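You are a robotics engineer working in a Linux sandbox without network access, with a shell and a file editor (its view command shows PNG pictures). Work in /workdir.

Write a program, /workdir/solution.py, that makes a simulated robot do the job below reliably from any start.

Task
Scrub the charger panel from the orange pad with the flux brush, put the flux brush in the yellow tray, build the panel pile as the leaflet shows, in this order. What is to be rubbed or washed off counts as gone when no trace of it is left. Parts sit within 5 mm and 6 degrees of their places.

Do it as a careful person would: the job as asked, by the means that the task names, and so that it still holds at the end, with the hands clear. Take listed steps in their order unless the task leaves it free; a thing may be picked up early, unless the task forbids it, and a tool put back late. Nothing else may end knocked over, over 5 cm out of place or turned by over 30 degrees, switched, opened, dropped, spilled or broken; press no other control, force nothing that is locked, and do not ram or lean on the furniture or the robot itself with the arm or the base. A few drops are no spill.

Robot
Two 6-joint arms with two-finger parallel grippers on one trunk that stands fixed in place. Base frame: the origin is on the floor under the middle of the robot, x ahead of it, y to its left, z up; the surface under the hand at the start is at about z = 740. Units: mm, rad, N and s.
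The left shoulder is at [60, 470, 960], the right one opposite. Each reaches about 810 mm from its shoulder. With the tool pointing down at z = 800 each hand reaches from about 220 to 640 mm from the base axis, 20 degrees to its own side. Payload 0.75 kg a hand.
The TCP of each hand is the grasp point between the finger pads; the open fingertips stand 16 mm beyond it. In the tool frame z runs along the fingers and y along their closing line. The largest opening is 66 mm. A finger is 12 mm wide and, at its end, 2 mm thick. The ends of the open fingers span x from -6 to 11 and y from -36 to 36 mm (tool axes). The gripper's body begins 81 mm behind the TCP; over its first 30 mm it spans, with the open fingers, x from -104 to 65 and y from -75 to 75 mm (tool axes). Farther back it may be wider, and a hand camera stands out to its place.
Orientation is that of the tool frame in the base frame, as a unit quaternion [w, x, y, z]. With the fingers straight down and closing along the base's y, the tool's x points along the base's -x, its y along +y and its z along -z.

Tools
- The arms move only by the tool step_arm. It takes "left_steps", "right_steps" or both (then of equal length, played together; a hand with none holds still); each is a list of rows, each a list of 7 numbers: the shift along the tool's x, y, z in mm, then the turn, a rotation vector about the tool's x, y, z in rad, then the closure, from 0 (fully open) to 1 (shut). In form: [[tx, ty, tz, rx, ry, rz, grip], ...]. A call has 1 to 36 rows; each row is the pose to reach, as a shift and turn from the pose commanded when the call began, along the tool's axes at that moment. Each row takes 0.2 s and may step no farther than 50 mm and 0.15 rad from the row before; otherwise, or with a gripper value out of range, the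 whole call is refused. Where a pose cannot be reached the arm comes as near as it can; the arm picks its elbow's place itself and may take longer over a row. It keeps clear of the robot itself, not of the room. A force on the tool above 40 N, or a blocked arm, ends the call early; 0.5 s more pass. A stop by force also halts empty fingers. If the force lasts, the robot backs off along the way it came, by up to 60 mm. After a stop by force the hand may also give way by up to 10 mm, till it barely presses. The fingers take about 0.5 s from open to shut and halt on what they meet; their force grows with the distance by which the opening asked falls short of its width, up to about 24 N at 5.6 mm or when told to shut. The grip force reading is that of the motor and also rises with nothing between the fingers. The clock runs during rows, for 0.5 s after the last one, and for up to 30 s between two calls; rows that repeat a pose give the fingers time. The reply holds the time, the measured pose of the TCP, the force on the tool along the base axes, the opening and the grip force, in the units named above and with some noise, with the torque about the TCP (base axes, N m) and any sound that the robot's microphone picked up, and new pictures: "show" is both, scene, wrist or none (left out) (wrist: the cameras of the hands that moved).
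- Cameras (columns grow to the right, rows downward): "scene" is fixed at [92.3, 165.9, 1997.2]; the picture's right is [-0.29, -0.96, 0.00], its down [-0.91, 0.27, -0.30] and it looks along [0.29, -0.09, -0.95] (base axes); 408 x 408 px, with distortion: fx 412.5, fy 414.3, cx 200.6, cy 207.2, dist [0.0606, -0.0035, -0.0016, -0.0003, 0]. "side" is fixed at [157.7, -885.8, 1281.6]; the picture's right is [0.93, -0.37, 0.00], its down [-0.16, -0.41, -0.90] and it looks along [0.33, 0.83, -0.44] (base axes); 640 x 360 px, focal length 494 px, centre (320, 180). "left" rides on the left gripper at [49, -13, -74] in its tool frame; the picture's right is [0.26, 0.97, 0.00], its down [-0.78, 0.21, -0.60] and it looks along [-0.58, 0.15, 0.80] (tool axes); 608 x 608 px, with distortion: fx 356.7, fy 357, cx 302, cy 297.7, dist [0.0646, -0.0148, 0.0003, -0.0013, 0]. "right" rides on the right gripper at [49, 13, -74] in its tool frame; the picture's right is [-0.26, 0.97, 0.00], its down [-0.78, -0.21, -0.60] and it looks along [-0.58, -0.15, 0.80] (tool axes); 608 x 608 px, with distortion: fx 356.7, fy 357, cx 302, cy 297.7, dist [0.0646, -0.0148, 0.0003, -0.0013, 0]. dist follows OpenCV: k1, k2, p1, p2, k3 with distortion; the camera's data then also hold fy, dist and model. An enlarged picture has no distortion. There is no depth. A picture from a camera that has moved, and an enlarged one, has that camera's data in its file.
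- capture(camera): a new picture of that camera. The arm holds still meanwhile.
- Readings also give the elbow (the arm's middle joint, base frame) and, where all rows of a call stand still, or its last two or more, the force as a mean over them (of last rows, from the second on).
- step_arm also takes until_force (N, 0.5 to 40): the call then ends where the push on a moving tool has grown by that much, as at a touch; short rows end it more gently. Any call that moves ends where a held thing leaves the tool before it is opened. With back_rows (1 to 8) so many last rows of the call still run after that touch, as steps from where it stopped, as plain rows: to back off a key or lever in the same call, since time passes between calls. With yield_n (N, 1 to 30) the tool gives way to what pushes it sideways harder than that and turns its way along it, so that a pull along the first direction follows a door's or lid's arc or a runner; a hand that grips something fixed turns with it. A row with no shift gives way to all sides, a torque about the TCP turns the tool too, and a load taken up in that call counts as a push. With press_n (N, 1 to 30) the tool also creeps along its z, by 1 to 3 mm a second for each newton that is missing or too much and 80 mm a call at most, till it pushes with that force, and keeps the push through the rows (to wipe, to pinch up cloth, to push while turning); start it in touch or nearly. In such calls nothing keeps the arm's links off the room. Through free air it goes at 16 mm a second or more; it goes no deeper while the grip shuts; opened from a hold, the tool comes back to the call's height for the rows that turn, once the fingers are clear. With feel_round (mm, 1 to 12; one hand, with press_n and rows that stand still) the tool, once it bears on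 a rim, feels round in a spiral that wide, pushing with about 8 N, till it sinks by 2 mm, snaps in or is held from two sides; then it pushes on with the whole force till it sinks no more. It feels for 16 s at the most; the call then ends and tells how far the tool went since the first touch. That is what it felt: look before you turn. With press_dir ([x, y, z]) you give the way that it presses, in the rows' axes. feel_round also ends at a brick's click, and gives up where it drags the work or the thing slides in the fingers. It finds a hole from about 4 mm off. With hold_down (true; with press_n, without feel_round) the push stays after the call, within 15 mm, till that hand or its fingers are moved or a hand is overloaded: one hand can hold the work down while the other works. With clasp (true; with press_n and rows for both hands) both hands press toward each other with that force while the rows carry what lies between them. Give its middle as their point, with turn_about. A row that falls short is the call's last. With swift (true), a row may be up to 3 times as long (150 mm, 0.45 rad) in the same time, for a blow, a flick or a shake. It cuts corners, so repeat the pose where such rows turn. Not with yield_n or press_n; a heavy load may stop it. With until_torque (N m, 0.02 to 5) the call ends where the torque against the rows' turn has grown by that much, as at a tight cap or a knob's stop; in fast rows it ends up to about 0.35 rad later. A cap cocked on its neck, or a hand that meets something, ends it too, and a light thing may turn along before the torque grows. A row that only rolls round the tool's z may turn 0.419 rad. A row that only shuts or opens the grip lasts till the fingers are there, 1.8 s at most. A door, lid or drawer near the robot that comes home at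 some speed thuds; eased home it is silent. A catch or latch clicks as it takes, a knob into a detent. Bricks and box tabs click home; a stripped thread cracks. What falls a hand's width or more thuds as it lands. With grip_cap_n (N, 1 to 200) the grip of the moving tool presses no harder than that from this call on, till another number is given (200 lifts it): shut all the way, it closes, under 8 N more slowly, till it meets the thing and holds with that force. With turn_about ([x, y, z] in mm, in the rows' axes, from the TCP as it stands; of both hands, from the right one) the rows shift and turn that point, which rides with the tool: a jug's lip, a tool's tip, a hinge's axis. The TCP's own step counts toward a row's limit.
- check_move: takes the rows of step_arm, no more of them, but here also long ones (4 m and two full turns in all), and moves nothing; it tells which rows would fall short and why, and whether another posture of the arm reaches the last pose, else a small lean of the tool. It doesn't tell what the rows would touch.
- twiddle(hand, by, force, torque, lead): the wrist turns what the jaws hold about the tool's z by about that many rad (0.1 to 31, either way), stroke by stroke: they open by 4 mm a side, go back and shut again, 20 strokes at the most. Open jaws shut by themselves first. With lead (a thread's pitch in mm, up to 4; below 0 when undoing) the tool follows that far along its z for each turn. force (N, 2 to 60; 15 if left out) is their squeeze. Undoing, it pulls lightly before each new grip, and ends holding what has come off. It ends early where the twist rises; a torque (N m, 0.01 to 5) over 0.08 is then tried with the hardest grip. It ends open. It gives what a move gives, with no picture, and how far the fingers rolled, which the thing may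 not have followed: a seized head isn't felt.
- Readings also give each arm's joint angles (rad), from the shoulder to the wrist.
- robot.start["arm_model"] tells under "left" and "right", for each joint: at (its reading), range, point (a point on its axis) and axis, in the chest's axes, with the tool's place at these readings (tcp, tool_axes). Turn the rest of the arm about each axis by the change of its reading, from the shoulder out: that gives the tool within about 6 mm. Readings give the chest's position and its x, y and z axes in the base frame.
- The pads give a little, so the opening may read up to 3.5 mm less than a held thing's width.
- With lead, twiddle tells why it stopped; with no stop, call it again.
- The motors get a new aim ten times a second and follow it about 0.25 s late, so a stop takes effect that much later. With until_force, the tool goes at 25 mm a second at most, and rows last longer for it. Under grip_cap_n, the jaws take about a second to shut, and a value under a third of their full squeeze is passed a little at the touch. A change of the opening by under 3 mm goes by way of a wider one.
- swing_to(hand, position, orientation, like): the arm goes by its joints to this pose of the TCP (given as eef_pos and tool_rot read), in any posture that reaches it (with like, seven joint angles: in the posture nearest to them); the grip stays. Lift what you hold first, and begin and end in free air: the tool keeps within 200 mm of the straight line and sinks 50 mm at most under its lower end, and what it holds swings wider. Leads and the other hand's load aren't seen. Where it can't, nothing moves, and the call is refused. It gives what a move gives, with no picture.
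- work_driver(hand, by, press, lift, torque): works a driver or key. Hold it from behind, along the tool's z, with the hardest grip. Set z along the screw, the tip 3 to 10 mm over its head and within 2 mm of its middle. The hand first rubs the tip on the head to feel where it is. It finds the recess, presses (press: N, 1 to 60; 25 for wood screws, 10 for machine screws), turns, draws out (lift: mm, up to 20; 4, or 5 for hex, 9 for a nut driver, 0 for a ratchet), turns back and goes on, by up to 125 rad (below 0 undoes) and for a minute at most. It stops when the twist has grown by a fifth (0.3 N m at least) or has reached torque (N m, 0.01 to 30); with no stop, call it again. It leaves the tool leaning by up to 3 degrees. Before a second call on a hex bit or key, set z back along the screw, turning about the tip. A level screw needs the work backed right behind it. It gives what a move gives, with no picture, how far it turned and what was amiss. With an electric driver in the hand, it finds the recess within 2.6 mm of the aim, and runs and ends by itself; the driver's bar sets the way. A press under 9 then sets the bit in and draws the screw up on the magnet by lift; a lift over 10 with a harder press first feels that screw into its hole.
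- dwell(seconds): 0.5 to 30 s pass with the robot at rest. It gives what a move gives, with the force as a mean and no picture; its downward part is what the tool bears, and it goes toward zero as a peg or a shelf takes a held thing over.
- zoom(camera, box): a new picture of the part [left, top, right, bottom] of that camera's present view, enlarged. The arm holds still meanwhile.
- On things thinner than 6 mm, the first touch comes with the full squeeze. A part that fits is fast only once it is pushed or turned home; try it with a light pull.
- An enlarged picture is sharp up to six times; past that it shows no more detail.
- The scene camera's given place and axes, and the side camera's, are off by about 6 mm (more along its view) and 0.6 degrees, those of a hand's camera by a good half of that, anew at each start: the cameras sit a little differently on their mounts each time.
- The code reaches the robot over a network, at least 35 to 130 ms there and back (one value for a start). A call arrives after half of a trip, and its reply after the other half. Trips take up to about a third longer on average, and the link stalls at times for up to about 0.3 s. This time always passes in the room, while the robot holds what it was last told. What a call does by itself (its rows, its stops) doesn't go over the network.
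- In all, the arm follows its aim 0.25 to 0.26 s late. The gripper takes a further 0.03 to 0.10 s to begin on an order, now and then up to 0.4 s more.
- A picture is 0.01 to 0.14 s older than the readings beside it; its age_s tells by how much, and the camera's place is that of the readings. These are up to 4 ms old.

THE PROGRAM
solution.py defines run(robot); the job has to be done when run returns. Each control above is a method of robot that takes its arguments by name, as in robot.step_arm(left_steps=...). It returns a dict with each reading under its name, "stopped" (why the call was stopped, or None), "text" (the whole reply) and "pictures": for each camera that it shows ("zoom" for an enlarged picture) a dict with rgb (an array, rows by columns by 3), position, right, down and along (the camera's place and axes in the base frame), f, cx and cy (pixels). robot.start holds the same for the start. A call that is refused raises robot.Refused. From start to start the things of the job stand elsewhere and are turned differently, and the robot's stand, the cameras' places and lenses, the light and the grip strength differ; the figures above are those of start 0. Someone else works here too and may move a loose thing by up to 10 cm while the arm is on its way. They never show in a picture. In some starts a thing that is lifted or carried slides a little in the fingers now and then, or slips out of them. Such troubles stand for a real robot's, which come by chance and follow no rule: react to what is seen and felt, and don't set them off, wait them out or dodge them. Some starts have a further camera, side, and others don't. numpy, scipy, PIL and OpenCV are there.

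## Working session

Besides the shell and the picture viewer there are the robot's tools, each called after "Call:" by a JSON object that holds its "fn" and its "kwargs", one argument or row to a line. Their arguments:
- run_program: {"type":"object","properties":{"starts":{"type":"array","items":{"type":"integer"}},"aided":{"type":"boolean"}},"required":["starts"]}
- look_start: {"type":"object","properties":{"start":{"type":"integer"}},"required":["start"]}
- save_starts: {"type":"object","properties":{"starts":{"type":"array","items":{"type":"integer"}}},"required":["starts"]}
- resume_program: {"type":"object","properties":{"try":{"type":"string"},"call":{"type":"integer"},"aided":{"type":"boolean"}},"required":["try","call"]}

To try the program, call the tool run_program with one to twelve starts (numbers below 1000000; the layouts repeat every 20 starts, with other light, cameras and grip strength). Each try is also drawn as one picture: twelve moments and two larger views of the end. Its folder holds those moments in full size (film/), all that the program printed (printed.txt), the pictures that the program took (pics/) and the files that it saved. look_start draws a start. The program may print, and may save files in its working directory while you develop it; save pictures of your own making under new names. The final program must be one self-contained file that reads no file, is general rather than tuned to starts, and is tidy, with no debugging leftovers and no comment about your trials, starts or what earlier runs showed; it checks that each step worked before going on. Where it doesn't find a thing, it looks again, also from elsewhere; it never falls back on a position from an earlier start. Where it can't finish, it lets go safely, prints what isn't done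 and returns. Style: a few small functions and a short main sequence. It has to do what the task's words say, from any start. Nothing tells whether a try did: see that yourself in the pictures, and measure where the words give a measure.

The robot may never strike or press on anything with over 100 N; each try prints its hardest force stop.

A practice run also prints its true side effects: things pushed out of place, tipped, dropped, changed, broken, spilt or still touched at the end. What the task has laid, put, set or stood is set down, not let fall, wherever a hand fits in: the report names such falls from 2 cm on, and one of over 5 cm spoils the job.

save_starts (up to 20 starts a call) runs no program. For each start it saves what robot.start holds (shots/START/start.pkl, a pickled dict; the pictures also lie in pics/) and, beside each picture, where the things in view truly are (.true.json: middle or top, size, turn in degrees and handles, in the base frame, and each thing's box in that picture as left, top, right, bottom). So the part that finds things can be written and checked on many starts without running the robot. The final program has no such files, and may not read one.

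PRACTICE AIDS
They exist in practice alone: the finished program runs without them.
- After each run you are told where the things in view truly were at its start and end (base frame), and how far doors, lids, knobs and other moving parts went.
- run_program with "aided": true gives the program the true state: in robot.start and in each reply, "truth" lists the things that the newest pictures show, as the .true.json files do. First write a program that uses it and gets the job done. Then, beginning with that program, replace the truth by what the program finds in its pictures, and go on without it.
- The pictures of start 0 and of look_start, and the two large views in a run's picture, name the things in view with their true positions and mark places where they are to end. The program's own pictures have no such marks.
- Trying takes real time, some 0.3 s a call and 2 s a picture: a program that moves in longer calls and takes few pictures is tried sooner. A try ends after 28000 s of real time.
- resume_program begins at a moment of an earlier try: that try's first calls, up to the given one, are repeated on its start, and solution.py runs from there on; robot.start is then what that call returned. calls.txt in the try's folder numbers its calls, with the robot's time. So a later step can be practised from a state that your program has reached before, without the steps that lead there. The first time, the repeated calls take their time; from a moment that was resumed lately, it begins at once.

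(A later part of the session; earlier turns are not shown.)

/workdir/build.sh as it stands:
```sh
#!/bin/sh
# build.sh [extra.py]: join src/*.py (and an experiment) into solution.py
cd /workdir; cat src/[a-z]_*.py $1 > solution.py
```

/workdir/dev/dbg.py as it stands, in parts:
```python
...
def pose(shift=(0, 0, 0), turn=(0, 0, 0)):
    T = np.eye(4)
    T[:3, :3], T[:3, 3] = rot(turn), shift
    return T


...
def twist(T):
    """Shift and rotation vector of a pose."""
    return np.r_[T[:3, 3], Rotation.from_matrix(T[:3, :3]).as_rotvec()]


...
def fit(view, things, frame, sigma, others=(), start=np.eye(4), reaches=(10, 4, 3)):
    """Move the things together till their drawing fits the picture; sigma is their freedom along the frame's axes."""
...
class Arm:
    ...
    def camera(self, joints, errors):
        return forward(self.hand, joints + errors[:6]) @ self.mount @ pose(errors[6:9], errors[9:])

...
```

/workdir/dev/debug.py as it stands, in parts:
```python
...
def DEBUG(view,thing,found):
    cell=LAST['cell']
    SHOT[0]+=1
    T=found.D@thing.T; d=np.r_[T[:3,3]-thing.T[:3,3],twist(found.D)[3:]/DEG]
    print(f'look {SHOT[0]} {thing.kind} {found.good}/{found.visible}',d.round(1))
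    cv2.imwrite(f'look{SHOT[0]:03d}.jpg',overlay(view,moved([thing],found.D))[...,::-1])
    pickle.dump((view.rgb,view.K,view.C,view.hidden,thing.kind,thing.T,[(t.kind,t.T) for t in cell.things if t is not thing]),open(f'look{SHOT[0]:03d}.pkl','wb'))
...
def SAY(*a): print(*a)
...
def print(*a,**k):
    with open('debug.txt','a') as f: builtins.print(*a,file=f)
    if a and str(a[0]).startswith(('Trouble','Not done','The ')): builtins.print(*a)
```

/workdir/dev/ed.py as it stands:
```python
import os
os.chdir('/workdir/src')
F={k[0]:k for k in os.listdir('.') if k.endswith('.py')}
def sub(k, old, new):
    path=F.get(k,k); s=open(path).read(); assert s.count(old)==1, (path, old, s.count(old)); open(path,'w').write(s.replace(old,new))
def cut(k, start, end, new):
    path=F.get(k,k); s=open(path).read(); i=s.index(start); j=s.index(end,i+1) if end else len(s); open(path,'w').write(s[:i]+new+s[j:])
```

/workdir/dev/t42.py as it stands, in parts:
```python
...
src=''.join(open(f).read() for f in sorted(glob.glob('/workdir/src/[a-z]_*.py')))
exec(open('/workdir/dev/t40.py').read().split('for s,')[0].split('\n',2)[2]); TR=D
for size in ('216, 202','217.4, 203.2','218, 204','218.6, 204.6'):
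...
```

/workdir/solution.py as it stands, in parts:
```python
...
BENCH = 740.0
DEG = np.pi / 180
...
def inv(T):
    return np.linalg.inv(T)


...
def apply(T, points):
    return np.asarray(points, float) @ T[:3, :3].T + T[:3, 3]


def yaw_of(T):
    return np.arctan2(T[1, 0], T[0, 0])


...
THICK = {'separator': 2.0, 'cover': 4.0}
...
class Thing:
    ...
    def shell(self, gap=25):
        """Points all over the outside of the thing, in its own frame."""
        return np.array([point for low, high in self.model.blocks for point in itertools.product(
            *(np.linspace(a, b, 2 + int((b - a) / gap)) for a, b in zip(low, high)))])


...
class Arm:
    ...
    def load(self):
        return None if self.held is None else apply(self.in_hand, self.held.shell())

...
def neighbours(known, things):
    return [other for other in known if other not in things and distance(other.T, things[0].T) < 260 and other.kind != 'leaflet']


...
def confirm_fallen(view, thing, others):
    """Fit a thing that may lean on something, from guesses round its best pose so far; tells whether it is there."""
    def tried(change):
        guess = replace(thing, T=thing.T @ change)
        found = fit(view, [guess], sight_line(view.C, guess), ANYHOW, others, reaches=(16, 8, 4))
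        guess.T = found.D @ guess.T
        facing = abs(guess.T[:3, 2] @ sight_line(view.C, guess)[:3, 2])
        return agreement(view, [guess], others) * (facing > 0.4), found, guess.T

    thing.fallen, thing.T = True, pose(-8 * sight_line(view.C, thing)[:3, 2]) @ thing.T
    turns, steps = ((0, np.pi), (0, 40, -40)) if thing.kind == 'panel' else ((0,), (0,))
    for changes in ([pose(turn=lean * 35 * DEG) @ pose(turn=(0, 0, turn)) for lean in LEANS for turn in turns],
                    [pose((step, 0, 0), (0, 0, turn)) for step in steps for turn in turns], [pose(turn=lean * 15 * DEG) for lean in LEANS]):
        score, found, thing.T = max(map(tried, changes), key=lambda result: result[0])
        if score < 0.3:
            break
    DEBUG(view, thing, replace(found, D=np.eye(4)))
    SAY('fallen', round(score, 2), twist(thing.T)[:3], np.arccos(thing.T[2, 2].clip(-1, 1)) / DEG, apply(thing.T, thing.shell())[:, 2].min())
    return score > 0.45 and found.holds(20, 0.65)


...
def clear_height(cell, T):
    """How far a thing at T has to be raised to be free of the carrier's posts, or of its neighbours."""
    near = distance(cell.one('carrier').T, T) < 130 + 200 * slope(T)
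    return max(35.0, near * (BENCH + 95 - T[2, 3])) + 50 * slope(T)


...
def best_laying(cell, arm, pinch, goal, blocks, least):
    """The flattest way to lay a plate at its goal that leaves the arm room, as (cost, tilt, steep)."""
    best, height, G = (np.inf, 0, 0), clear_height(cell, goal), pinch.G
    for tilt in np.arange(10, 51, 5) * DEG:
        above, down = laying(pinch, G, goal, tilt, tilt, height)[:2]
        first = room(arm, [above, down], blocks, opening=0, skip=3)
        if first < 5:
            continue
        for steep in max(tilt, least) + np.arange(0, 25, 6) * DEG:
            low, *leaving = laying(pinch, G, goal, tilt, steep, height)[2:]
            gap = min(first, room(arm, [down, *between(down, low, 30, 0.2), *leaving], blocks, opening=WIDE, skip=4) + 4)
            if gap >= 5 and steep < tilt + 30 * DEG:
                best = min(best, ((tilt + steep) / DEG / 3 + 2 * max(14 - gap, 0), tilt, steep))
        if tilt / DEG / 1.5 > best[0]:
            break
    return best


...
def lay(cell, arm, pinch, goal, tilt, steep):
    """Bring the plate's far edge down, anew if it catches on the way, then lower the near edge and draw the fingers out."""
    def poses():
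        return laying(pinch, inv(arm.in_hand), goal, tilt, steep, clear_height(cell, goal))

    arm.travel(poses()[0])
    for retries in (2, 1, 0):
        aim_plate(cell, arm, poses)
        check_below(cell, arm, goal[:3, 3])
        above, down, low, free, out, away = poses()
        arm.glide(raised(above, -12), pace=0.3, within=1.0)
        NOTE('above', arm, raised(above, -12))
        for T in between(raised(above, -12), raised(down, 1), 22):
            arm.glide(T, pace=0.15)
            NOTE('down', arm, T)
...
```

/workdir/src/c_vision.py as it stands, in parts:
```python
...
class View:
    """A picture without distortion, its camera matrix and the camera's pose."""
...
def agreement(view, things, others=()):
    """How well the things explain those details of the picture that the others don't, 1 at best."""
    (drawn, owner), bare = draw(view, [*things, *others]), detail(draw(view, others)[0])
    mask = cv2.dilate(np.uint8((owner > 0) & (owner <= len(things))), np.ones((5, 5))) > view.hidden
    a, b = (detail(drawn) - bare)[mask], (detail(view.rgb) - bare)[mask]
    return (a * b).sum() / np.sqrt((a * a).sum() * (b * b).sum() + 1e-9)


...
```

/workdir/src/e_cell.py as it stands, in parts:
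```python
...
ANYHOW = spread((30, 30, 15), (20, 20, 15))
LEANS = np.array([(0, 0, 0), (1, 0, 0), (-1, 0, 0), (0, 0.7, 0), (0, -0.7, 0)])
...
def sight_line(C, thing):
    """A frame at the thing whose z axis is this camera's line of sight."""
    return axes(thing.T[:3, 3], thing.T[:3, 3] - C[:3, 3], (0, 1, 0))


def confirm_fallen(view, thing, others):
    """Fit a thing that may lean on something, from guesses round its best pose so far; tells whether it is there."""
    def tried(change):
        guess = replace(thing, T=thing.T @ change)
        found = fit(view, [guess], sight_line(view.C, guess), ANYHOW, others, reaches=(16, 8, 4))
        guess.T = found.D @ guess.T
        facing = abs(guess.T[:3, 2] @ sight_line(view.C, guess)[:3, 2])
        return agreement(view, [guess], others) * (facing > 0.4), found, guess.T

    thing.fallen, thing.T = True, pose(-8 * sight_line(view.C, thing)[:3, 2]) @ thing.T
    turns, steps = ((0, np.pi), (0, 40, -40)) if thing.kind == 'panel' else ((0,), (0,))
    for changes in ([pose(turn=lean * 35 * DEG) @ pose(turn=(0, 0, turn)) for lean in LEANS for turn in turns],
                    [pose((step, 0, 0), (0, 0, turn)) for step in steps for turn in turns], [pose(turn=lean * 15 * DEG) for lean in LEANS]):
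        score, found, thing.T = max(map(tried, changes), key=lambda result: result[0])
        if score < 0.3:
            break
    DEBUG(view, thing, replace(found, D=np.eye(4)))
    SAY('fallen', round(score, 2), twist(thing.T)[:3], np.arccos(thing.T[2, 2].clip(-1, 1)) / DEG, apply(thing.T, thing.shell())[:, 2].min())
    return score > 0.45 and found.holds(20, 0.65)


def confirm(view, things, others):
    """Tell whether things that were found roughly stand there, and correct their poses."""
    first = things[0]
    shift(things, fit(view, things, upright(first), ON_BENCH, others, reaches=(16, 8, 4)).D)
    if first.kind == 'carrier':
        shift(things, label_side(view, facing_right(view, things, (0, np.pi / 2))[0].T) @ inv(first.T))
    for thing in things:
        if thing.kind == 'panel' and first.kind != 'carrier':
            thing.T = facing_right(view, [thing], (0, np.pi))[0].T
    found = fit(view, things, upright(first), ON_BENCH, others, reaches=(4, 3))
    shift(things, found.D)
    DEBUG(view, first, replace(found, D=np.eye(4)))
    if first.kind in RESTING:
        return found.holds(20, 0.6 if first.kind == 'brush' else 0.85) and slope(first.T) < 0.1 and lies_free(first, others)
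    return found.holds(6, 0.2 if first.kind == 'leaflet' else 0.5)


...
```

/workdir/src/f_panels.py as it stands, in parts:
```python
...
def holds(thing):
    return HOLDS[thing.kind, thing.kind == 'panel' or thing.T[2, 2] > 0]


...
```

```bash
cd /workdir; python - <<'EOF'
import sys
sys.path.insert(0,'/workdir/dev')
from ed import *
sub('g', '''    best, height, G = (np.inf, 0, 0), clear_height(cell, goal), pinch.G
''', '''    best, height, G = (np.inf, 0, 0), clear_height(cell, goal), inv(arm.in_hand) if arm.held else pinch.G
''')
sub('g', 'for retries in (2, 1, 0):', 'for retries in (3, 2, 1, 0):')
sub('e', '''        return agreement(view, [guess], others) * (facing > 0.4), found, guess.T
''', '''        afloat = max(0, apply(guess.T, guess.shell())[:, 2].min() - BENCH - 25) * (thing.kind in THICK)
        return (agreement(view, [guess], others) - afloat / 500) * (facing > 0.4), found, guess.T
''')
sub('e', '''if thing.kind == 'panel' else ((0,), (0,))
''', '''if thing.kind == 'panel' else ((0, np.pi / 2)[:1 + (thing.kind in THICK)], (0,))
''')
EOF
grep -n "class View" -A12 src/c_vision.py | head -30; grep -n "^RESTING" -A3 src/*.py
cat > /tmp/t57.py <<'EOF'
import sys, pickle, time
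sys.path.insert(0,'/workdir')
import solution as S
from solution import *
import builtins
S.DEBUG=lambda *a:None; S.SAY=lambda *a: builtins.print('   ',*a)
for run,n0,n1,true in (('057_start105',63,64,(507,108,792,-87)),('057_start103',58,59,(585,-60,790,-97)),('057_start102',90,91,(487,83,792,-103)),('056_start102',56,57,(494,87,765,-121))):
    a=pickle.load(open(f'/workdir/runs/{run}/look{n0:03d}.pkl','rb')); b=pickle.load(open(f'/workdir/runs/{run}/look{n1:03d}.pkl','rb'))
    view=View(b[0],b[1],b[2],b[3]); th=Thing(a[4],a[5]); known=[Thing(*t) for t in b[6]]
    known=[k for k in known if not (k.kind=='separator' and k.T[2,1]<0.9)]
    builtins.print(run,'true',true,'start',th.T[:3,3].round(),round(yaw_of(th.T)/DEG))
    t=time.time(); ok=confirm_fallen(view,th,neighbours(known,[th])); builtins.print('   ',ok,round(yaw_of(th.T)/DEG),round(time.time()-t,1))
EOF
./build.sh dev/debug.py; python /tmp/t57.py
```

```text
5:class View:
6-    """A picture without distortion, its camera matrix and the camera's pose."""
7-    rgb: np.ndarray
8-    K: np.ndarray
9-    C: np.ndarray
10-    hidden: np.ndarray = None
11-
12-    @classmethod
13-    def of(cls, picture, C, blockers=()):
14-        """Blockers are balls (x, y, z, radius) that stand in the way."""
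15-        K = np.array([[picture['f'], 0, picture['cx']], [0, picture.get('fy', picture['f']), picture['cy']], [0, 0, 1]], float)
16-        rgb = np.asarray(picture['rgb'], np.uint8)
17-        maps = cv2.initUndistortRectifyMap(K, np.array(picture.get('dist', [0] * 5), float), None, K, rgb.shape[1::-1], cv2.CV_32FC2)
src/b_models.py:162:RESTING = {'panel': [np.eye(4), PARTS_DOWN], 'brush': [ON_ITS_SIDE, ON_ITS_SIDE @ pose(turn=(np.pi, 0, 0))],
src/b_models.py-163-           'separator': [pose((0, 0, 1))], 'cover': [pose((0, 0, 2))]}
src/b_models.py-164-LEANING = pose((0, 67.5, 132), (63 * DEG, 0, 0))
src/b_models.py-165-RACK = [('holder', np.eye(4))] + [(kind, axes((x + 93 * tilt, 0, 98), (1, 0, -tilt), (0, 0, 1))) for kind, x, tilt in
057_start105 true (507, 108, 792, -87) start [537. 116. 747.] 3
    fallen 0.97 [513.75 107.84 790.6 ] 19.298224181887534 757.438599166889
    True 93 5.7
057_start103 true (585, -60, 790, -97) start [590. -88. 741.] 82
    fallen 0.59 [561.16 -74.64 797.79] 36.84235012990419 724.6321592742918
    True -177 4.8
057_start102 true (487, 83, 792, -103) start [480.  86. 803.] 167
    fallen 0.98 [490.53  79.09 788.65] 19.91137922021894 752.9639062176536
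    True -104 5.9
056_start102 true (494, 87, 765, -121) start [497.  67. 747.] 54
    fallen 0.97 [492.34  68.89 760.51] 0.5505225856583714 758.1983554101687
    True 54 6.3
```

```bash
cd /workdir; python - <<'EOF'
import sys
sys.path.insert(0,'/workdir/dev')
from ed import *
cut('e', 'def confirm_fallen(', 'def confirm(', '''def confirm_fallen(view, thing, others):
    """Fit a thing that may lean on something, from guesses round its best pose so far; tells whether it is there.
    A leaning sheet looks much like one a quarter turn round that floats nearer to the camera."""
    def tried(change):
        guess = replace(thing, T=thing.T @ change)
        found = fit(view, [guess], sight_line(view.C, guess), ANYHOW, others, reaches=(32, 16, 8, 4) if is_sheet else (16, 8, 4))
        guess.T = found.D @ guess.T
        facing = abs(guess.T[:3, 2] @ sight_line(view.C, guess)[:3, 2])
        afloat = is_sheet * max(0, apply(guess.T, guess.shell())[:, 2].min() - BENCH - 25)
        return (agreement(view, [guess], others) - afloat / 500) * (facing > 0.4), found, guess.T

    is_sheet, thing.fallen, thing.T = thing.kind in THICK, True, pose(-8 * sight_line(view.C, thing)[:3, 2]) @ thing.T
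    turns, steps = {'panel': ((0, np.pi), (0, 40, -40)), 'brush': ((0,), (0,))}.get(thing.kind, ((0, np.pi / 2), (0,)))
    for changes in ([pose(turn=lean * 35 * DEG) @ pose(turn=(0, 0, turn)) for lean in LEANS for turn in turns],
                    [pose((step, 0, 0), (0, 0, turn)) for step in steps for turn in turns], [pose(turn=lean * 15 * DEG) for lean in LEANS]):
        score, found, thing.T = max(map(tried, changes), key=lambda result: result[0])
        if score < 0.3:
            break
    DEBUG(view, thing, replace(found, D=np.eye(4)))
    SAY('fallen', round(score, 2), twist(thing.T)[:3], np.arccos(thing.T[2, 2].clip(-1, 1)) / DEG, apply(thing.T, thing.shell())[:, 2].min())
    return score > (0.7 if is_sheet else 0.45) and found.holds(20, 0.65)


''')
EOF
sed -n '/^def confirm_fallen/,/^def lies_free\|^def discover/p' src/e_cell.py | tail -28 | head -14; ./build.sh dev/debug.py; python /tmp/t57.py
```

```text
    for changes in ([pose(turn=lean * 35 * DEG) @ pose(turn=(0, 0, turn)) for lean in LEANS for turn in turns],
                    [pose((step, 0, 0), (0, 0, turn)) for step in steps for turn in turns], [pose(turn=lean * 15 * DEG) for lean in LEANS]):
        score, found, thing.T = max(map(tried, changes), key=lambda result: result[0])
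        if score < 0.3:
            break
    DEBUG(view, thing, replace(found, D=np.eye(4)))
    SAY('fallen', round(score, 2), twist(thing.T)[:3], np.arccos(thing.T[2, 2].clip(-1, 1)) / DEG, apply(thing.T, thing.shell())[:, 2].min())
    return score > (0.7 if is_sheet else 0.45) and found.holds(20, 0.65)


def confirm(view, things, others):
    """Tell whether things that were found roughly stand there, and correct their poses."""
    first = things[0]
    shift(things, fit(view, things, upright(first), ON_BENCH, others, reaches=(16, 8, 4)).D)
057_start105 true (507, 108, 792, -87) start [537. 116. 747.] 3
    fallen 0.97 [513.61 107.89 790.53] 20.343721769749653 755.89841702625
    True 93 7.8
057_start103 true (585, -60, 790, -97) start [590. -88. 741.] 82
    fallen 0.52 [534.14 -43.83 875.37] 37.23650379406998 804.7883023275899
    False 86 6.0
057_start102 true (487, 83, 792, -103) start [480.  86. 803.] 167
    fallen 0.98 [491.13  78.5  787.21] 19.7688206854701 753.1034063112797
    True -103 7.8
056_start102 true (494, 87, 765, -121) start [497.  67. 747.] 54
    fallen 0.97 [492.42  68.94 760.32] 0.5615601406472787 758.0005815369659
    True 54 8.2
```

```bash
cd /workdir; python dev/final.py && python -c "import solution" && cp solution.py keep/solution_058.py && rm -rf keep/src_058 && cp -r src keep/src_058
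```

```text
unused def run
undefined set()
2092 lines, longest 154
```

Call:
{"fn": "run_program", "kwargs": {
  "starts": [108,109,110,111,112,113,114,115]
}}

```text
start 108: the program ran to its end; ended at 909 s after 493 calls; force stops 0; side effects: none; picture: runs/058_start108/film.png
truly, at the start (base frame, mm): flux brush middle [310.0, -171.0, 747.0], turned 89.0 degrees; charger panel middle [332.0, 99.0, 754.0], turned 99.0 degrees; yellow tray top [561.0, -311.0, 744.0], turned -81.0 degrees; panel carrier middle [557.0, 100.0, 778.0], turned -85.0 degrees; charger panel middle [419.0, -137.0, 749.0], turned -82.0 degrees; charger panel middle [607.0, -127.0, 749.0], turned -55.0 degrees; separator sheet middle [527.0, 439.0, 838.0], turned -11.0 degrees; charger panel middle [336.0, 419.0, 749.0], turned 100.0 degrees; charger panel middle [453.0, 315.0, 749.0], turned -89.0 degrees; separator sheet middle [535.0, 479.0, 838.0], turned -11.0 degrees; charger panel middle [573.0, 315.0, 749.0], turned -92.0 degrees; cardboard cover middle [543.0, 521.0, 838.0], turned -11.0 degrees; orange pad middle [332.0, 99.0, 742.0], turned -83.0 degrees; sheet holder middle [535.0, 482.0, 762.0], turned -101.0 degrees
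truly, at the end (base frame, mm): flux brush middle [566.0, -309.0, 751.0], turned -173.0 degrees; charger panel middle [513.0, 96.0, 796.0], turned -85.0 degrees; yellow tray top [561.0, -311.0, 744.0], turned -81.0 degrees; panel carrier middle [557.0, 100.0, 778.0], turned -85.0 degrees; charger panel middle [509.0, 95.0, 775.0], turned -85.0 degrees; charger panel middle [604.0, 104.0, 796.0], turned -85.0 degrees; separator sheet middle [558.0, 100.0, 765.0], turned -85.0 degrees; charger panel middle [603.0, 104.0, 775.0], turned -85.0 degrees; charger panel middle [600.0, 105.0, 755.0], turned -85.0 degrees; separator sheet middle [555.0, 101.0, 785.0], turned -85.0 degrees; charger panel middle [509.0, 95.0, 755.0], turned -84.0 degrees; cardboard cover middle [555.0, 100.0, 807.0], turned 95.0 degrees
truly, parts that move: bottom left small parts cabinet drawer slides from 0 (shut) to 125 (open) mm: 0 at the start, 0 to 0 on the way, 0 at the end; bottom right small parts cabinet drawer slides from 0 (shut) to 125 (open) mm: 0 at the start, 0 to 0 on the way, 0 at the end; bottom third small parts cabinet drawer slides from 0 (shut) to 125 (open) mm: 0 at the start, 0 to 0 on the way, 0 at the end; bottom second small parts cabinet drawer slides from 0 (shut) to 125 (open) mm: 0 at the start, 0 to 0 on the way, 0 at the end
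The panel is scrubbed, the brush lies in the tray and the pile is built.

start 109: the program ran to its end; ended at 774 s after 424 calls; force stops 0; side effects: none; picture: runs/058_start109/film.png
truly, at the start (base frame, mm): flux brush middle [247.0, -269.0, 747.0], turned 90.0 degrees; charger panel middle [300.0, 2.0, 754.0], turned 78.0 degrees; yellow tray top [482.0, -450.0, 744.0], turned -83.0 degrees; panel carrier middle [517.0, -7.0, 778.0], turned -82.0 degrees; charger panel middle [356.0, -273.0, 749.0], turned -88.0 degrees; charger panel middle [482.0, -275.0, 749.0], turned -96.0 degrees; separator sheet middle [434.0, 345.0, 838.0], turned 6.0 degrees; charger panel middle [268.0, 287.0, 749.0], turned -90.0 degrees; charger panel middle [404.0, 223.0, 749.0], turned -82.0 degrees; separator sheet middle [430.0, 385.0, 838.0], turned 6.0 degrees; charger panel middle [543.0, 222.0, 749.0], turned -92.0 degrees; cardboard cover middle [425.0, 428.0, 838.0], turned 6.0 degrees; orange pad middle [300.0, 2.0, 742.0], turned -104.0 degrees; sheet holder middle [429.0, 388.0, 762.0], turned -84.0 degrees; yellow tray middle [482.0, -450.0, 750.0], turned -83.0 degrees
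truly, at the end (base frame, mm): flux brush middle [482.0, -452.0, 751.0], turned -175.0 degrees; charger panel middle [472.0, -13.0, 796.0], turned -82.0 degrees; yellow tray top [482.0, -450.0, 744.0], turned -83.0 degrees; panel carrier middle [517.0, -7.0, 778.0], turned -82.0 degrees; charger panel middle [563.0, 0.0, 796.0], turned -82.0 degrees; charger panel middle [562.0, -1.0, 755.0], turned -82.0 degrees; separator sheet middle [518.0, -8.0, 765.0], turned -82.0 degrees; charger panel middle [471.0, -11.0, 775.0], turned -82.0 degrees; charger panel middle [562.0, -2.0, 775.0], turned -83.0 degrees; separator sheet middle [516.0, -6.0, 785.0], turned -82.0 degrees; charger panel middle [470.0, -14.0, 755.0], turned -82.0 degrees; cardboard cover middle [517.0, -7.0, 807.0], turned -83.0 degrees
truly, parts that move: bottom left small parts cabinet drawer slides from 0 (shut) to 125 (open) mm: 0 at the start, 0 to 0 on the way, 0 at the end; bottom right small parts cabinet drawer slides from 0 (shut) to 125 (open) mm: 0 at the start, 0 to 0 on the way, 0 at the end; bottom third small parts cabinet drawer slides from 0 (shut) to 125 (open) mm: 0 at the start, 0 to 0 on the way, 0 at the end; bottom second small parts cabinet drawer slides from 0 (shut) to 125 (open) mm: 0 at the start, 0 to 0 on the way, 0 at the end
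The panel is scrubbed, the brush lies in the tray and the pile is built.

start 110: the program ran to its end; ended at 1035 s after 577 calls; force stops 0; side effects: none; picture: runs/058_start110/film.png
truly, at the start (base frame, mm): flux brush middle [302.0, -222.0, 747.0], turned 89.0 degrees; charger panel middle [350.0, 14.0, 754.0], turned 95.0 degrees; yellow tray top [483.0, -381.0, 744.0], turned -103.0 degrees; panel carrier middle [540.0, 40.0, 778.0], turned -101.0 degrees; charger panel middle [428.0, -200.0, 749.0], turned -87.0 degrees; charger panel middle [573.0, -193.0, 749.0], turned 71.0 degrees; separator sheet middle [409.0, 395.0, 838.0], turned -5.0 degrees; charger panel middle [327.0, 242.0, 749.0], turned -97.0 degrees; charger panel middle [446.0, 280.0, 749.0], turned -86.0 degrees; separator sheet middle [413.0, 435.0, 838.0], turned -5.0 degrees; charger panel middle [597.0, 302.0, 749.0], turned 82.0 degrees; cardboard cover middle [417.0, 478.0, 838.0], turned -5.0 degrees; orange pad middle [350.0, 14.0, 742.0], turned -87.0 degrees; yellow tray middle [483.0, -381.0, 750.0], turned -103.0 degrees; sheet holder middle [413.0, 438.0, 762.0], turned -95.0 degrees
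truly, at the end (base frame, mm): flux brush middle [484.0, -382.0, 751.0], turned 164.0 degrees; charger panel middle [494.0, 45.0, 796.0], turned -101.0 degrees; yellow tray top [483.0, -381.0, 744.0], turned -103.0 degrees; panel carrier middle [540.0, 40.0, 778.0], turned -101.0 degrees; charger panel middle [495.0, 49.0, 775.0], turned -101.0 degrees; charger panel middle [585.0, 30.0, 796.0], turned -101.0 degrees; separator sheet middle [539.0, 40.0, 765.0], turned 79.0 degrees; charger panel middle [584.0, 31.0, 775.0], turned -101.0 degrees; charger panel middle [586.0, 32.0, 755.0], turned -101.0 degrees; separator sheet middle [539.0, 39.0, 785.0], turned -101.0 degrees; charger panel middle [497.0, 46.0, 755.0], turned -101.0 degrees; cardboard cover middle [539.0, 39.0, 807.0], turned -101.0 degrees
truly, parts that move: bottom left small parts cabinet drawer slides from 0 (shut) to 125 (open) mm: 0 at the start, 0 to 0 on the way, 0 at the end; bottom right small parts cabinet drawer slides from 0 (shut) to 125 (open) mm: 0 at the start, 0 to 0 on the way, 0 at the end; bottom third small parts cabinet drawer slides from 0 (shut) to 125 (open) mm: 0 at the start, 0 to 0 on the way, 0 at the end; bottom second small parts cabinet drawer slides from 0 (shut) to 125 (open) mm: 0 at the start, 0 to 0 on the way, 0 at the end; third left small parts cabinet drawer slides from 0 (shut) to 125 (open) mm: 0 at the start, 0 to 0 on the way, 0 at the end
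Trouble: the panel is not where it was.
The panel is scrubbed, the brush lies in the tray and the pile is built.

start 111: the program ran to its end; ended at 1371 s after 769 calls; force stops 0; side effects: none; picture: runs/058_start111/film.png
truly, at the start (base frame, mm): flux brush middle [366.0, -367.0, 747.0], turned 94.0 degrees; charger panel middle [396.0, -86.0, 754.0], turned 86.0 degrees; yellow tray top [600.0, -484.0, 744.0], turned -100.0 degrees; panel carrier middle [592.0, -63.0, 778.0], turned -83.0 degrees; charger panel middle [511.0, -290.0, 749.0], turned -104.0 degrees; charger panel middle [638.0, -312.0, 749.0], turned 94.0 degrees; separator sheet middle [600.0, 292.0, 838.0], turned 4.0 degrees; charger panel middle [382.0, 155.0, 749.0], turned -83.0 degrees; charger panel middle [503.0, 163.0, 749.0], turned -93.0 degrees; separator sheet middle [597.0, 332.0, 838.0], turned 4.0 degrees; charger panel middle [622.0, 163.0, 749.0], turned -100.0 degrees; cardboard cover middle [594.0, 375.0, 838.0], turned 4.0 degrees; yellow tray middle [600.0, -484.0, 750.0], turned -100.0 degrees; orange pad middle [396.0, -86.0, 742.0], turned -96.0 degrees
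truly, at the end (base frame, mm): flux brush middle [602.0, -487.0, 751.0], turned 167.0 degrees; charger panel middle [401.0, -86.0, 754.0], turned -96.0 degrees; yellow tray top [600.0, -484.0, 744.0], turned -100.0 degrees; panel carrier middle [592.0, -63.0, 778.0], turned -83.0 degrees; charger panel middle [640.0, -59.0, 755.0], turned -85.0 degrees; charger panel middle [639.0, -57.0, 796.0], turned -83.0 degrees; separator sheet middle [593.0, -62.0, 765.0], turned -84.0 degrees; charger panel middle [547.0, -68.0, 755.0], turned -83.0 degrees; charger panel middle [547.0, -65.0, 775.0], turned -84.0 degrees; separator sheet middle [591.0, -62.0, 785.0], turned -83.0 degrees; charger panel middle [638.0, -56.0, 775.0], turned -83.0 degrees; cardboard cover middle [594.0, 375.0, 838.0], turned 4.0 degrees
truly, parts that move: bottom third small parts cabinet drawer slides from 0 (shut) to 125 (open) mm: 0 at the start, 0 to 0 on the way, 0 at the end; bottom left small parts cabinet drawer slides from 0 (shut) to 125 (open) mm: 0 at the start, 0 to 0 on the way, 0 at the end; bottom second small parts cabinet drawer slides from 0 (shut) to 125 (open) mm: 0 at the start, 0 to 0 on the way, 0 at the end; bottom right small parts cabinet drawer slides from 0 (shut) to 125 (open) mm: 0 at the start, 0 to 0 on the way, 0 at the end
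Trouble: the panel is not where it was.
Trouble: the fingers did not get down beside the panel.
Trouble: the fingers did not get down beside the panel.
Trouble: the fingers did not get down beside the panel.
Trouble: the fingers did not get down beside the panel.
Trouble: the fingers did not get down beside the panel.
Trouble: the fingers did not get down beside the panel.
Not done: laying the top panels; laying the cover; checking that all has stayed in its place

start 112: the program ran to its end; ended at 966 s after 568 calls; force stops 0; side effects: none; picture: runs/058_start112/film.png
truly, at the start (base frame, mm): flux brush middle [322.0, -85.0, 747.0], turned 90.0 degrees; charger panel middle [346.0, 132.0, 754.0], turned 83.0 degrees; yellow tray top [596.0, -298.0, 744.0], turned -88.0 degrees; panel carrier middle [548.0, 140.0, 778.0], turned -83.0 degrees; charger panel middle [418.0, -103.0, 749.0], turned -94.0 degrees; charger panel middle [594.0, -130.0, 749.0], turned 41.0 degrees; separator sheet middle [549.0, 484.0, 838.0], turned -3.0 degrees; charger panel middle [340.0, 416.0, 749.0], turned -96.0 degrees; charger panel middle [453.0, 365.0, 749.0], turned -89.0 degrees; separator sheet middle [551.0, 524.0, 838.0], turned -3.0 degrees; charger panel middle [599.0, 372.0, 749.0], turned -85.0 degrees; cardboard cover middle [553.0, 568.0, 838.0], turned -3.0 degrees; orange pad middle [346.0, 132.0, 742.0], turned -99.0 degrees; sheet holder middle [551.0, 528.0, 762.0], turned -93.0 degrees; yellow tray middle [596.0, -298.0, 750.0], turned -88.0 degrees
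truly, at the end (base frame, mm): flux brush middle [595.0, -297.0, 751.0], turned 178.0 degrees; charger panel middle [503.0, 135.0, 796.0], turned -83.0 degrees; yellow tray top [596.0, -298.0, 744.0], turned -88.0 degrees; panel carrier middle [548.0, 140.0, 778.0], turned -83.0 degrees; charger panel middle [594.0, 146.0, 775.0], turned -83.0 degrees; charger panel middle [595.0, 146.0, 796.0], turned -83.0 degrees; separator sheet middle [546.0, 141.0, 765.0], turned -83.0 degrees; charger panel middle [502.0, 136.0, 775.0], turned -83.0 degrees; charger panel middle [501.0, 136.0, 755.0], turned -83.0 degrees; separator sheet middle [548.0, 141.0, 785.0], turned -83.0 degrees; charger panel middle [593.0, 147.0, 755.0], turned -84.0 degrees; cardboard cover middle [546.0, 142.0, 807.0], turned 97.0 degrees
truly, parts that move: bottom right small parts cabinet drawer slides from 0 (shut) to 125 (open) mm: 0 at the start, 0 to 0 on the way, 0 at the end; bottom third small parts cabinet drawer slides from 0 (shut) to 125 (open) mm: 0 at the start, 0 to 0 on the way, 0 at the end; bottom left small parts cabinet drawer slides from 0 (shut) to 125 (open) mm: 0 at the start, 0 to 0 on the way, 0 at the end; bottom second small parts cabinet drawer slides from 0 (shut) to 125 (open) mm: 0 at the start, 0 to 0 on the way, 0 at the end
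Trouble: the panel has slipped out of the fingers.
Trouble: the right arm stopped: stopped in row 8 (right hand): the held thing left the tool; the commanded pose is now the measured one.
The panel is scrubbed, the brush lies in the tray and the pile is built.

start 113: the program ran to its end; ended at 915 s after 503 calls; force stops 0; side effects: none; picture: runs/058_start113/film.png
truly, at the start (base frame, mm): flux brush middle [275.0, -313.0, 747.0], turned 97.0 degrees; charger panel middle [276.0, -27.0, 754.0], turned 90.0 degrees; yellow tray top [537.0, -436.0, 744.0], turned -84.0 degrees; panel carrier middle [481.0, -3.0, 778.0], turned -90.0 degrees; charger panel middle [383.0, -257.0, 749.0], turned 89.0 degrees; charger panel middle [546.0, -241.0, 749.0], turned -105.0 degrees; separator sheet middle [529.0, 342.0, 838.0], turned 7.0 degrees; charger panel middle [287.0, 276.0, 749.0], turned -89.0 degrees; charger panel middle [410.0, 222.0, 749.0], turned -92.0 degrees; separator sheet middle [525.0, 382.0, 838.0], turned 7.0 degrees; charger panel middle [562.0, 217.0, 749.0], turned -82.0 degrees; cardboard cover middle [520.0, 425.0, 838.0], turned 7.0 degrees; orange pad middle [276.0, -27.0, 742.0], turned -92.0 degrees; yellow tray middle [537.0, -436.0, 750.0], turned -84.0 degrees; sheet holder middle [524.0, 386.0, 762.0], turned -83.0 degrees; leaflet middle [734.0, 69.0, 873.0], turned -90.0 degrees
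truly, at the end (base frame, mm): flux brush middle [536.0, -436.0, 751.0], turned -175.0 degrees; charger panel middle [304.0, 179.0, 749.0], turned 56.0 degrees; yellow tray top [537.0, -436.0, 744.0], turned -84.0 degrees; panel carrier middle [481.0, -3.0, 778.0], turned -90.0 degrees; charger panel middle [528.0, -3.0, 755.0], turned -90.0 degrees; charger panel middle [527.0, -3.0, 775.0], turned -90.0 degrees; separator sheet middle [481.0, -3.0, 765.0], turned -91.0 degrees; charger panel middle [526.0, -5.0, 796.0], turned -91.0 degrees; charger panel middle [434.0, -3.0, 775.0], turned -90.0 degrees; separator sheet middle [482.0, -4.0, 785.0], turned -90.0 degrees; charger panel middle [435.0, -5.0, 755.0], turned -90.0 degrees; cardboard cover middle [520.0, 425.0, 838.0], turned 7.0 degrees
truly, parts that move: bottom left small parts cabinet drawer slides from 0 (shut) to 125 (open) mm: 0 at the start, 0 to 0 on the way, 0 at the end; bottom third small parts cabinet drawer slides from 0 (shut) to 125 (open) mm: 0 at the start, 0 to 0 on the way, 0 at the end; bottom right small parts cabinet drawer slides from 0 (shut) to 125 (open) mm: 0 at the start, 0 to 0 on the way, 0 at the end; bottom second small parts cabinet drawer slides from 0 (shut) to 125 (open) mm: 0 at the start, 0 to 0 on the way, 0 at the end
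Trouble: the panel is not where it was.
Trouble: the fingers missed the panel.
Trouble: the panel is not where it was.
Trouble: the left arm cannot reach.
Trouble: the left arm stopped: it fell short.
Trouble: the left arm stopped: it fell short.
Not done: laying the top panels; laying the cover; checking that all has stayed in its place

start 114: the program ran to its end; ended at 903 s after 511 calls; force stops 0; side effects: none; picture: runs/058_start114/film.png
truly, at the start (base frame, mm): flux brush middle [303.0, -201.0, 747.0], turned 92.0 degrees; charger panel middle [323.0, 3.0, 754.0], turned 93.0 degrees; yellow tray top [482.0, -370.0, 744.0], turned -97.0 degrees; panel carrier middle [555.0, 28.0, 778.0], turned 0.0 degrees; charger panel middle [444.0, -196.0, 749.0], turned -87.0 degrees; charger panel middle [600.0, -195.0, 749.0], turned -17.0 degrees; separator sheet middle [583.0, 381.0, 838.0], turned 3.0 degrees; charger panel middle [323.0, 253.0, 749.0], turned -100.0 degrees; charger panel middle [446.0, 241.0, 749.0], turned -89.0 degrees; separator sheet middle [581.0, 421.0, 838.0], turned 3.0 degrees; charger panel middle [591.0, 239.0, 749.0], turned -179.0 degrees; cardboard cover middle [578.0, 464.0, 838.0], turned 3.0 degrees; orange pad middle [323.0, 3.0, 742.0], turned -89.0 degrees; yellow tray middle [482.0, -370.0, 750.0], turned -97.0 degrees
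truly, at the end (base frame, mm): flux brush middle [483.0, -369.0, 751.0], turned 171.0 degrees; charger panel middle [554.0, -16.0, 796.0], turned 1.0 degrees; yellow tray top [482.0, -370.0, 744.0], turned -97.0 degrees; panel carrier middle [555.0, 28.0, 778.0], turned 0.0 degrees; charger panel middle [555.0, -19.0, 755.0], turned 0.0 degrees; charger panel middle [554.0, -17.0, 775.0], turned 1.0 degrees; separator sheet middle [556.0, 29.0, 765.0], turned 0.0 degrees; charger panel middle [554.0, 76.0, 775.0], turned 0.0 degrees; charger panel middle [554.0, 74.0, 755.0], turned 1.0 degrees; separator sheet middle [554.0, 29.0, 785.0], turned 1.0 degrees; charger panel middle [554.0, 74.0, 796.0], turned 0.0 degrees; cardboard cover middle [556.0, 29.0, 807.0], turned 0.0 degrees
truly, parts that move: bottom right small parts cabinet drawer slides from 0 (shut) to 125 (open) mm: 0 at the start, 0 to 0 on the way, 0 at the end; bottom third small parts cabinet drawer slides from 0 (shut) to 125 (open) mm: 0 at the start, 0 to 0 on the way, 0 at the end; third right small parts cabinet drawer slides from 0 (shut) to 125 (open) mm: 0 at the start, 0 to 0 on the way, 0 at the end; bottom left small parts cabinet drawer slides from 0 (shut) to 125 (open) mm: 0 at the start, 0 to 0 on the way, 0 at the end; bottom second small parts cabinet drawer slides from 0 (shut) to 125 (open) mm: 0 at the start, 0 to 0 on the way, 0 at the end
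The panel is scrubbed, the brush lies in the tray and the pile is built.

start 115: the program ran to its end; ended at 495 s after 261 calls; force stops 1, the hardest at 61 N; side effects: none; picture: runs/058_start115/film.png
truly, at the start (base frame, mm): flux brush middle [272.0, -178.0, 747.0], turned 81.0 degrees; charger panel middle [305.0, 105.0, 754.0], turned 90.0 degrees; yellow tray top [484.0, -338.0, 744.0], turned -104.0 degrees; panel carrier middle [487.0, 99.0, 778.0], turned -89.0 degrees; charger panel middle [398.0, -136.0, 749.0], turned -80.0 degrees; charger panel middle [563.0, -123.0, 749.0], turned 85.0 degrees; separator sheet middle [534.0, 438.0, 838.0], turned 1.0 degrees; charger panel middle [263.0, 344.0, 749.0], turned -90.0 degrees; charger panel middle [401.0, 317.0, 749.0], turned -94.0 degrees; separator sheet middle [533.0, 478.0, 838.0], turned 1.0 degrees; charger panel middle [626.0, 332.0, 749.0], turned 90.0 degrees; cardboard cover middle [532.0, 522.0, 838.0], turned 1.0 degrees; orange pad middle [305.0, 105.0, 742.0], turned -92.0 degrees; sheet holder middle [533.0, 482.0, 762.0], turned -89.0 degrees; yellow tray middle [484.0, -338.0, 750.0], turned -104.0 degrees
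truly, at the end (base frame, mm): flux brush middle [490.0, -339.0, 751.0], turned 165.0 degrees; charger panel middle [305.0, 104.0, 754.0], turned 90.0 degrees; yellow tray top [488.0, -335.0, 744.0], turned -104.0 degrees; panel carrier middle [487.0, 99.0, 778.0], turned -89.0 degrees; charger panel middle [398.0, -136.0, 749.0], turned -80.0 degrees; charger panel middle [563.0, -123.0, 749.0], turned 85.0 degrees; separator sheet middle [534.0, 438.0, 838.0], turned 1.0 degrees; charger panel middle [264.0, 344.0, 749.0], turned -91.0 degrees; charger panel middle [401.0, 317.0, 749.0], turned -94.0 degrees; separator sheet middle [533.0, 478.0, 838.0], turned 1.0 degrees; charger panel middle [626.0, 332.0, 749.0], turned 90.0 degrees; cardboard cover middle [532.0, 522.0, 838.0], turned 1.0 degrees
truly, parts that move: bottom left small parts cabinet drawer slides from 0 (shut) to 125 (open) mm: 0 at the start, 0 to 0 on the way, 0 at the end; bottom third small parts cabinet drawer slides from 0 (shut) to 125 (open) mm: 0 at the start, 0 to 0 on the way, 0 at the end; bottom right small parts cabinet drawer slides from 0 (shut) to 125 (open) mm: 0 at the start, 0 to 0 on the way, 0 at the end; bottom second small parts cabinet drawer slides from 0 (shut) to 125 (open) mm: 0 at the start, 0 to 0 on the way, 0 at the end
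Trouble: the panel is not where it was.
Trouble: the panel is not where it was.
Trouble: the panel is not where it was.
Trouble: the panel is not where it was.
Trouble: the left arm stopped: stopped in row 3 (left hand): the force on the tool passed its limit at 61 N (the readings are from after the stop); the commanded pose is now the measured one.
Not done: laying the lowest panels; laying the first separator; laying the middle panels; laying the second separator; laying the top panels; laying the cover; checking that all has stayed in its place
```

```bash
cd /workdir; for s in 111 113 115; do echo == $s; tail -45 runs/058_start$s/calls.txt | cut -c1-150; done
```

```text
== 111
725 1321.2 s step_arm
726 1325.4 s step_arm
727 1325.5 s zoom
728 1325.8 s zoom
729 1326.0 s zoom
730 1326.2 s zoom
731 1326.5 s zoom
732 1326.9 s zoom
733 1327.3 s zoom
734 1332.1 s step_arm
735 1332.2 s capture
736 1334.2 s step_arm
737 1334.2 s capture
738 1336.1 s step_arm
739 1337.0 s step_arm
740 1338.8 s step_arm
741 1340.7 s step_arm
742 1341.7 s step_arm
743 1343.4 s step_arm
744 1347.6 s step_arm
745 1347.7 s zoom
746 1348.0 s zoom
747 1348.2 s zoom
748 1348.4 s zoom
749 1348.7 s zoom
750 1349.1 s zoom
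751 1349.5 s zoom
752 1354.3 s step_arm
753 1354.4 s capture
754 1356.4 s step_arm
755 1357.3 s step_arm
756 1357.4 s capture
757 1359.2 s step_arm
758 1360.5 s step_arm
759 1362.3 s step_arm
760 1363.4 s step_arm
761 1365.2 s step_arm
762 1369.4 s step_arm
763 1369.4 s zoom
764 1369.7 s zoom
765 1370.0 s zoom
766 1370.2 s zoom
767 1370.5 s zoom
768 1370.8 s zoom
769 1371.2 s zoom
== 113
459 855.4 s step_arm
460 855.5 s capture
461 857.5 s step_arm
462 858.5 s step_arm
463 859.4 s step_arm
464 859.5 s capture
465 861.2 s step_arm
466 862.2 s step_arm
467 863.1 s step_arm
468 864.0 s step_arm
469 865.0 s step_arm
470 866.0 s step_arm
471 867.7 s step_arm
472 870.1 s step_arm
473 871.2 s step_arm
474 872.8 s step_arm
475 880.8 s step_arm
476 885.4 s step_arm
477 885.4 s zoom
478 886.8 s step_arm
479 888.0 s step_arm
480 889.1 s step_arm
481 891.7 s step_arm
482 892.8 s step_arm
483 894.2 s step_arm
484 895.1 s step_arm
485 895.9 s swing_to
486 896.8 s step_arm
487 898.0 s step_arm
488 898.8 s swing_to
489 899.7 s step_arm
490 901.7 s step_arm
491 906.3 s step_arm
492 910.9 s step_arm
493 912.4 s step_arm
494 912.5 s zoom
495 912.8 s zoom
496 913.0 s zoom
497 913.3 s zoom
498 913.6 s zoom
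499 914.0 s zoom
500 914.4 s zoom
501 914.7 s zoom
502 914.9 s zoom
503 915.3 s zoom
== 115
217 439.4 s zoom
218 440.5 s zoom
219 441.0 s zoom
220 447.3 s step_arm
221 447.4 s capture
222 451.9 s step_arm
223 453.9 s step_arm
224 457.2 s step_arm
225 457.3 s zoom
226 457.7 s zoom
227 458.2 s zoom
228 458.5 s zoom
229 458.9 s zoom
230 459.3 s zoom
231 459.8 s zoom
232 461.0 s zoom
233 461.4 s zoom
234 462.5 s zoom
235 463.0 s zoom
236 468.8 s step_arm
237 469.0 s capture
238 474.1 s step_arm
239 474.2 s capture
240 476.2 s step_arm
241 477.2 s step_arm
242 478.2 s step_arm
243 479.3 s step_arm
244 480.3 s step_arm
245 481.4 s step_arm
246 482.5 s step_arm
247 483.4 s swing_to
248 484.6 s step_arm
249 486.4 s step_arm
250 489.5 s step_arm
251 489.6 s zoom
252 490.1 s zoom
253 490.6 s zoom
254 491.0 s zoom
255 491.4 s zoom
256 491.9 s zoom
257 492.4 s zoom
258 492.9 s zoom
259 493.4 s zoom
260 494.5 s zoom
261 495.0 s zoom
```

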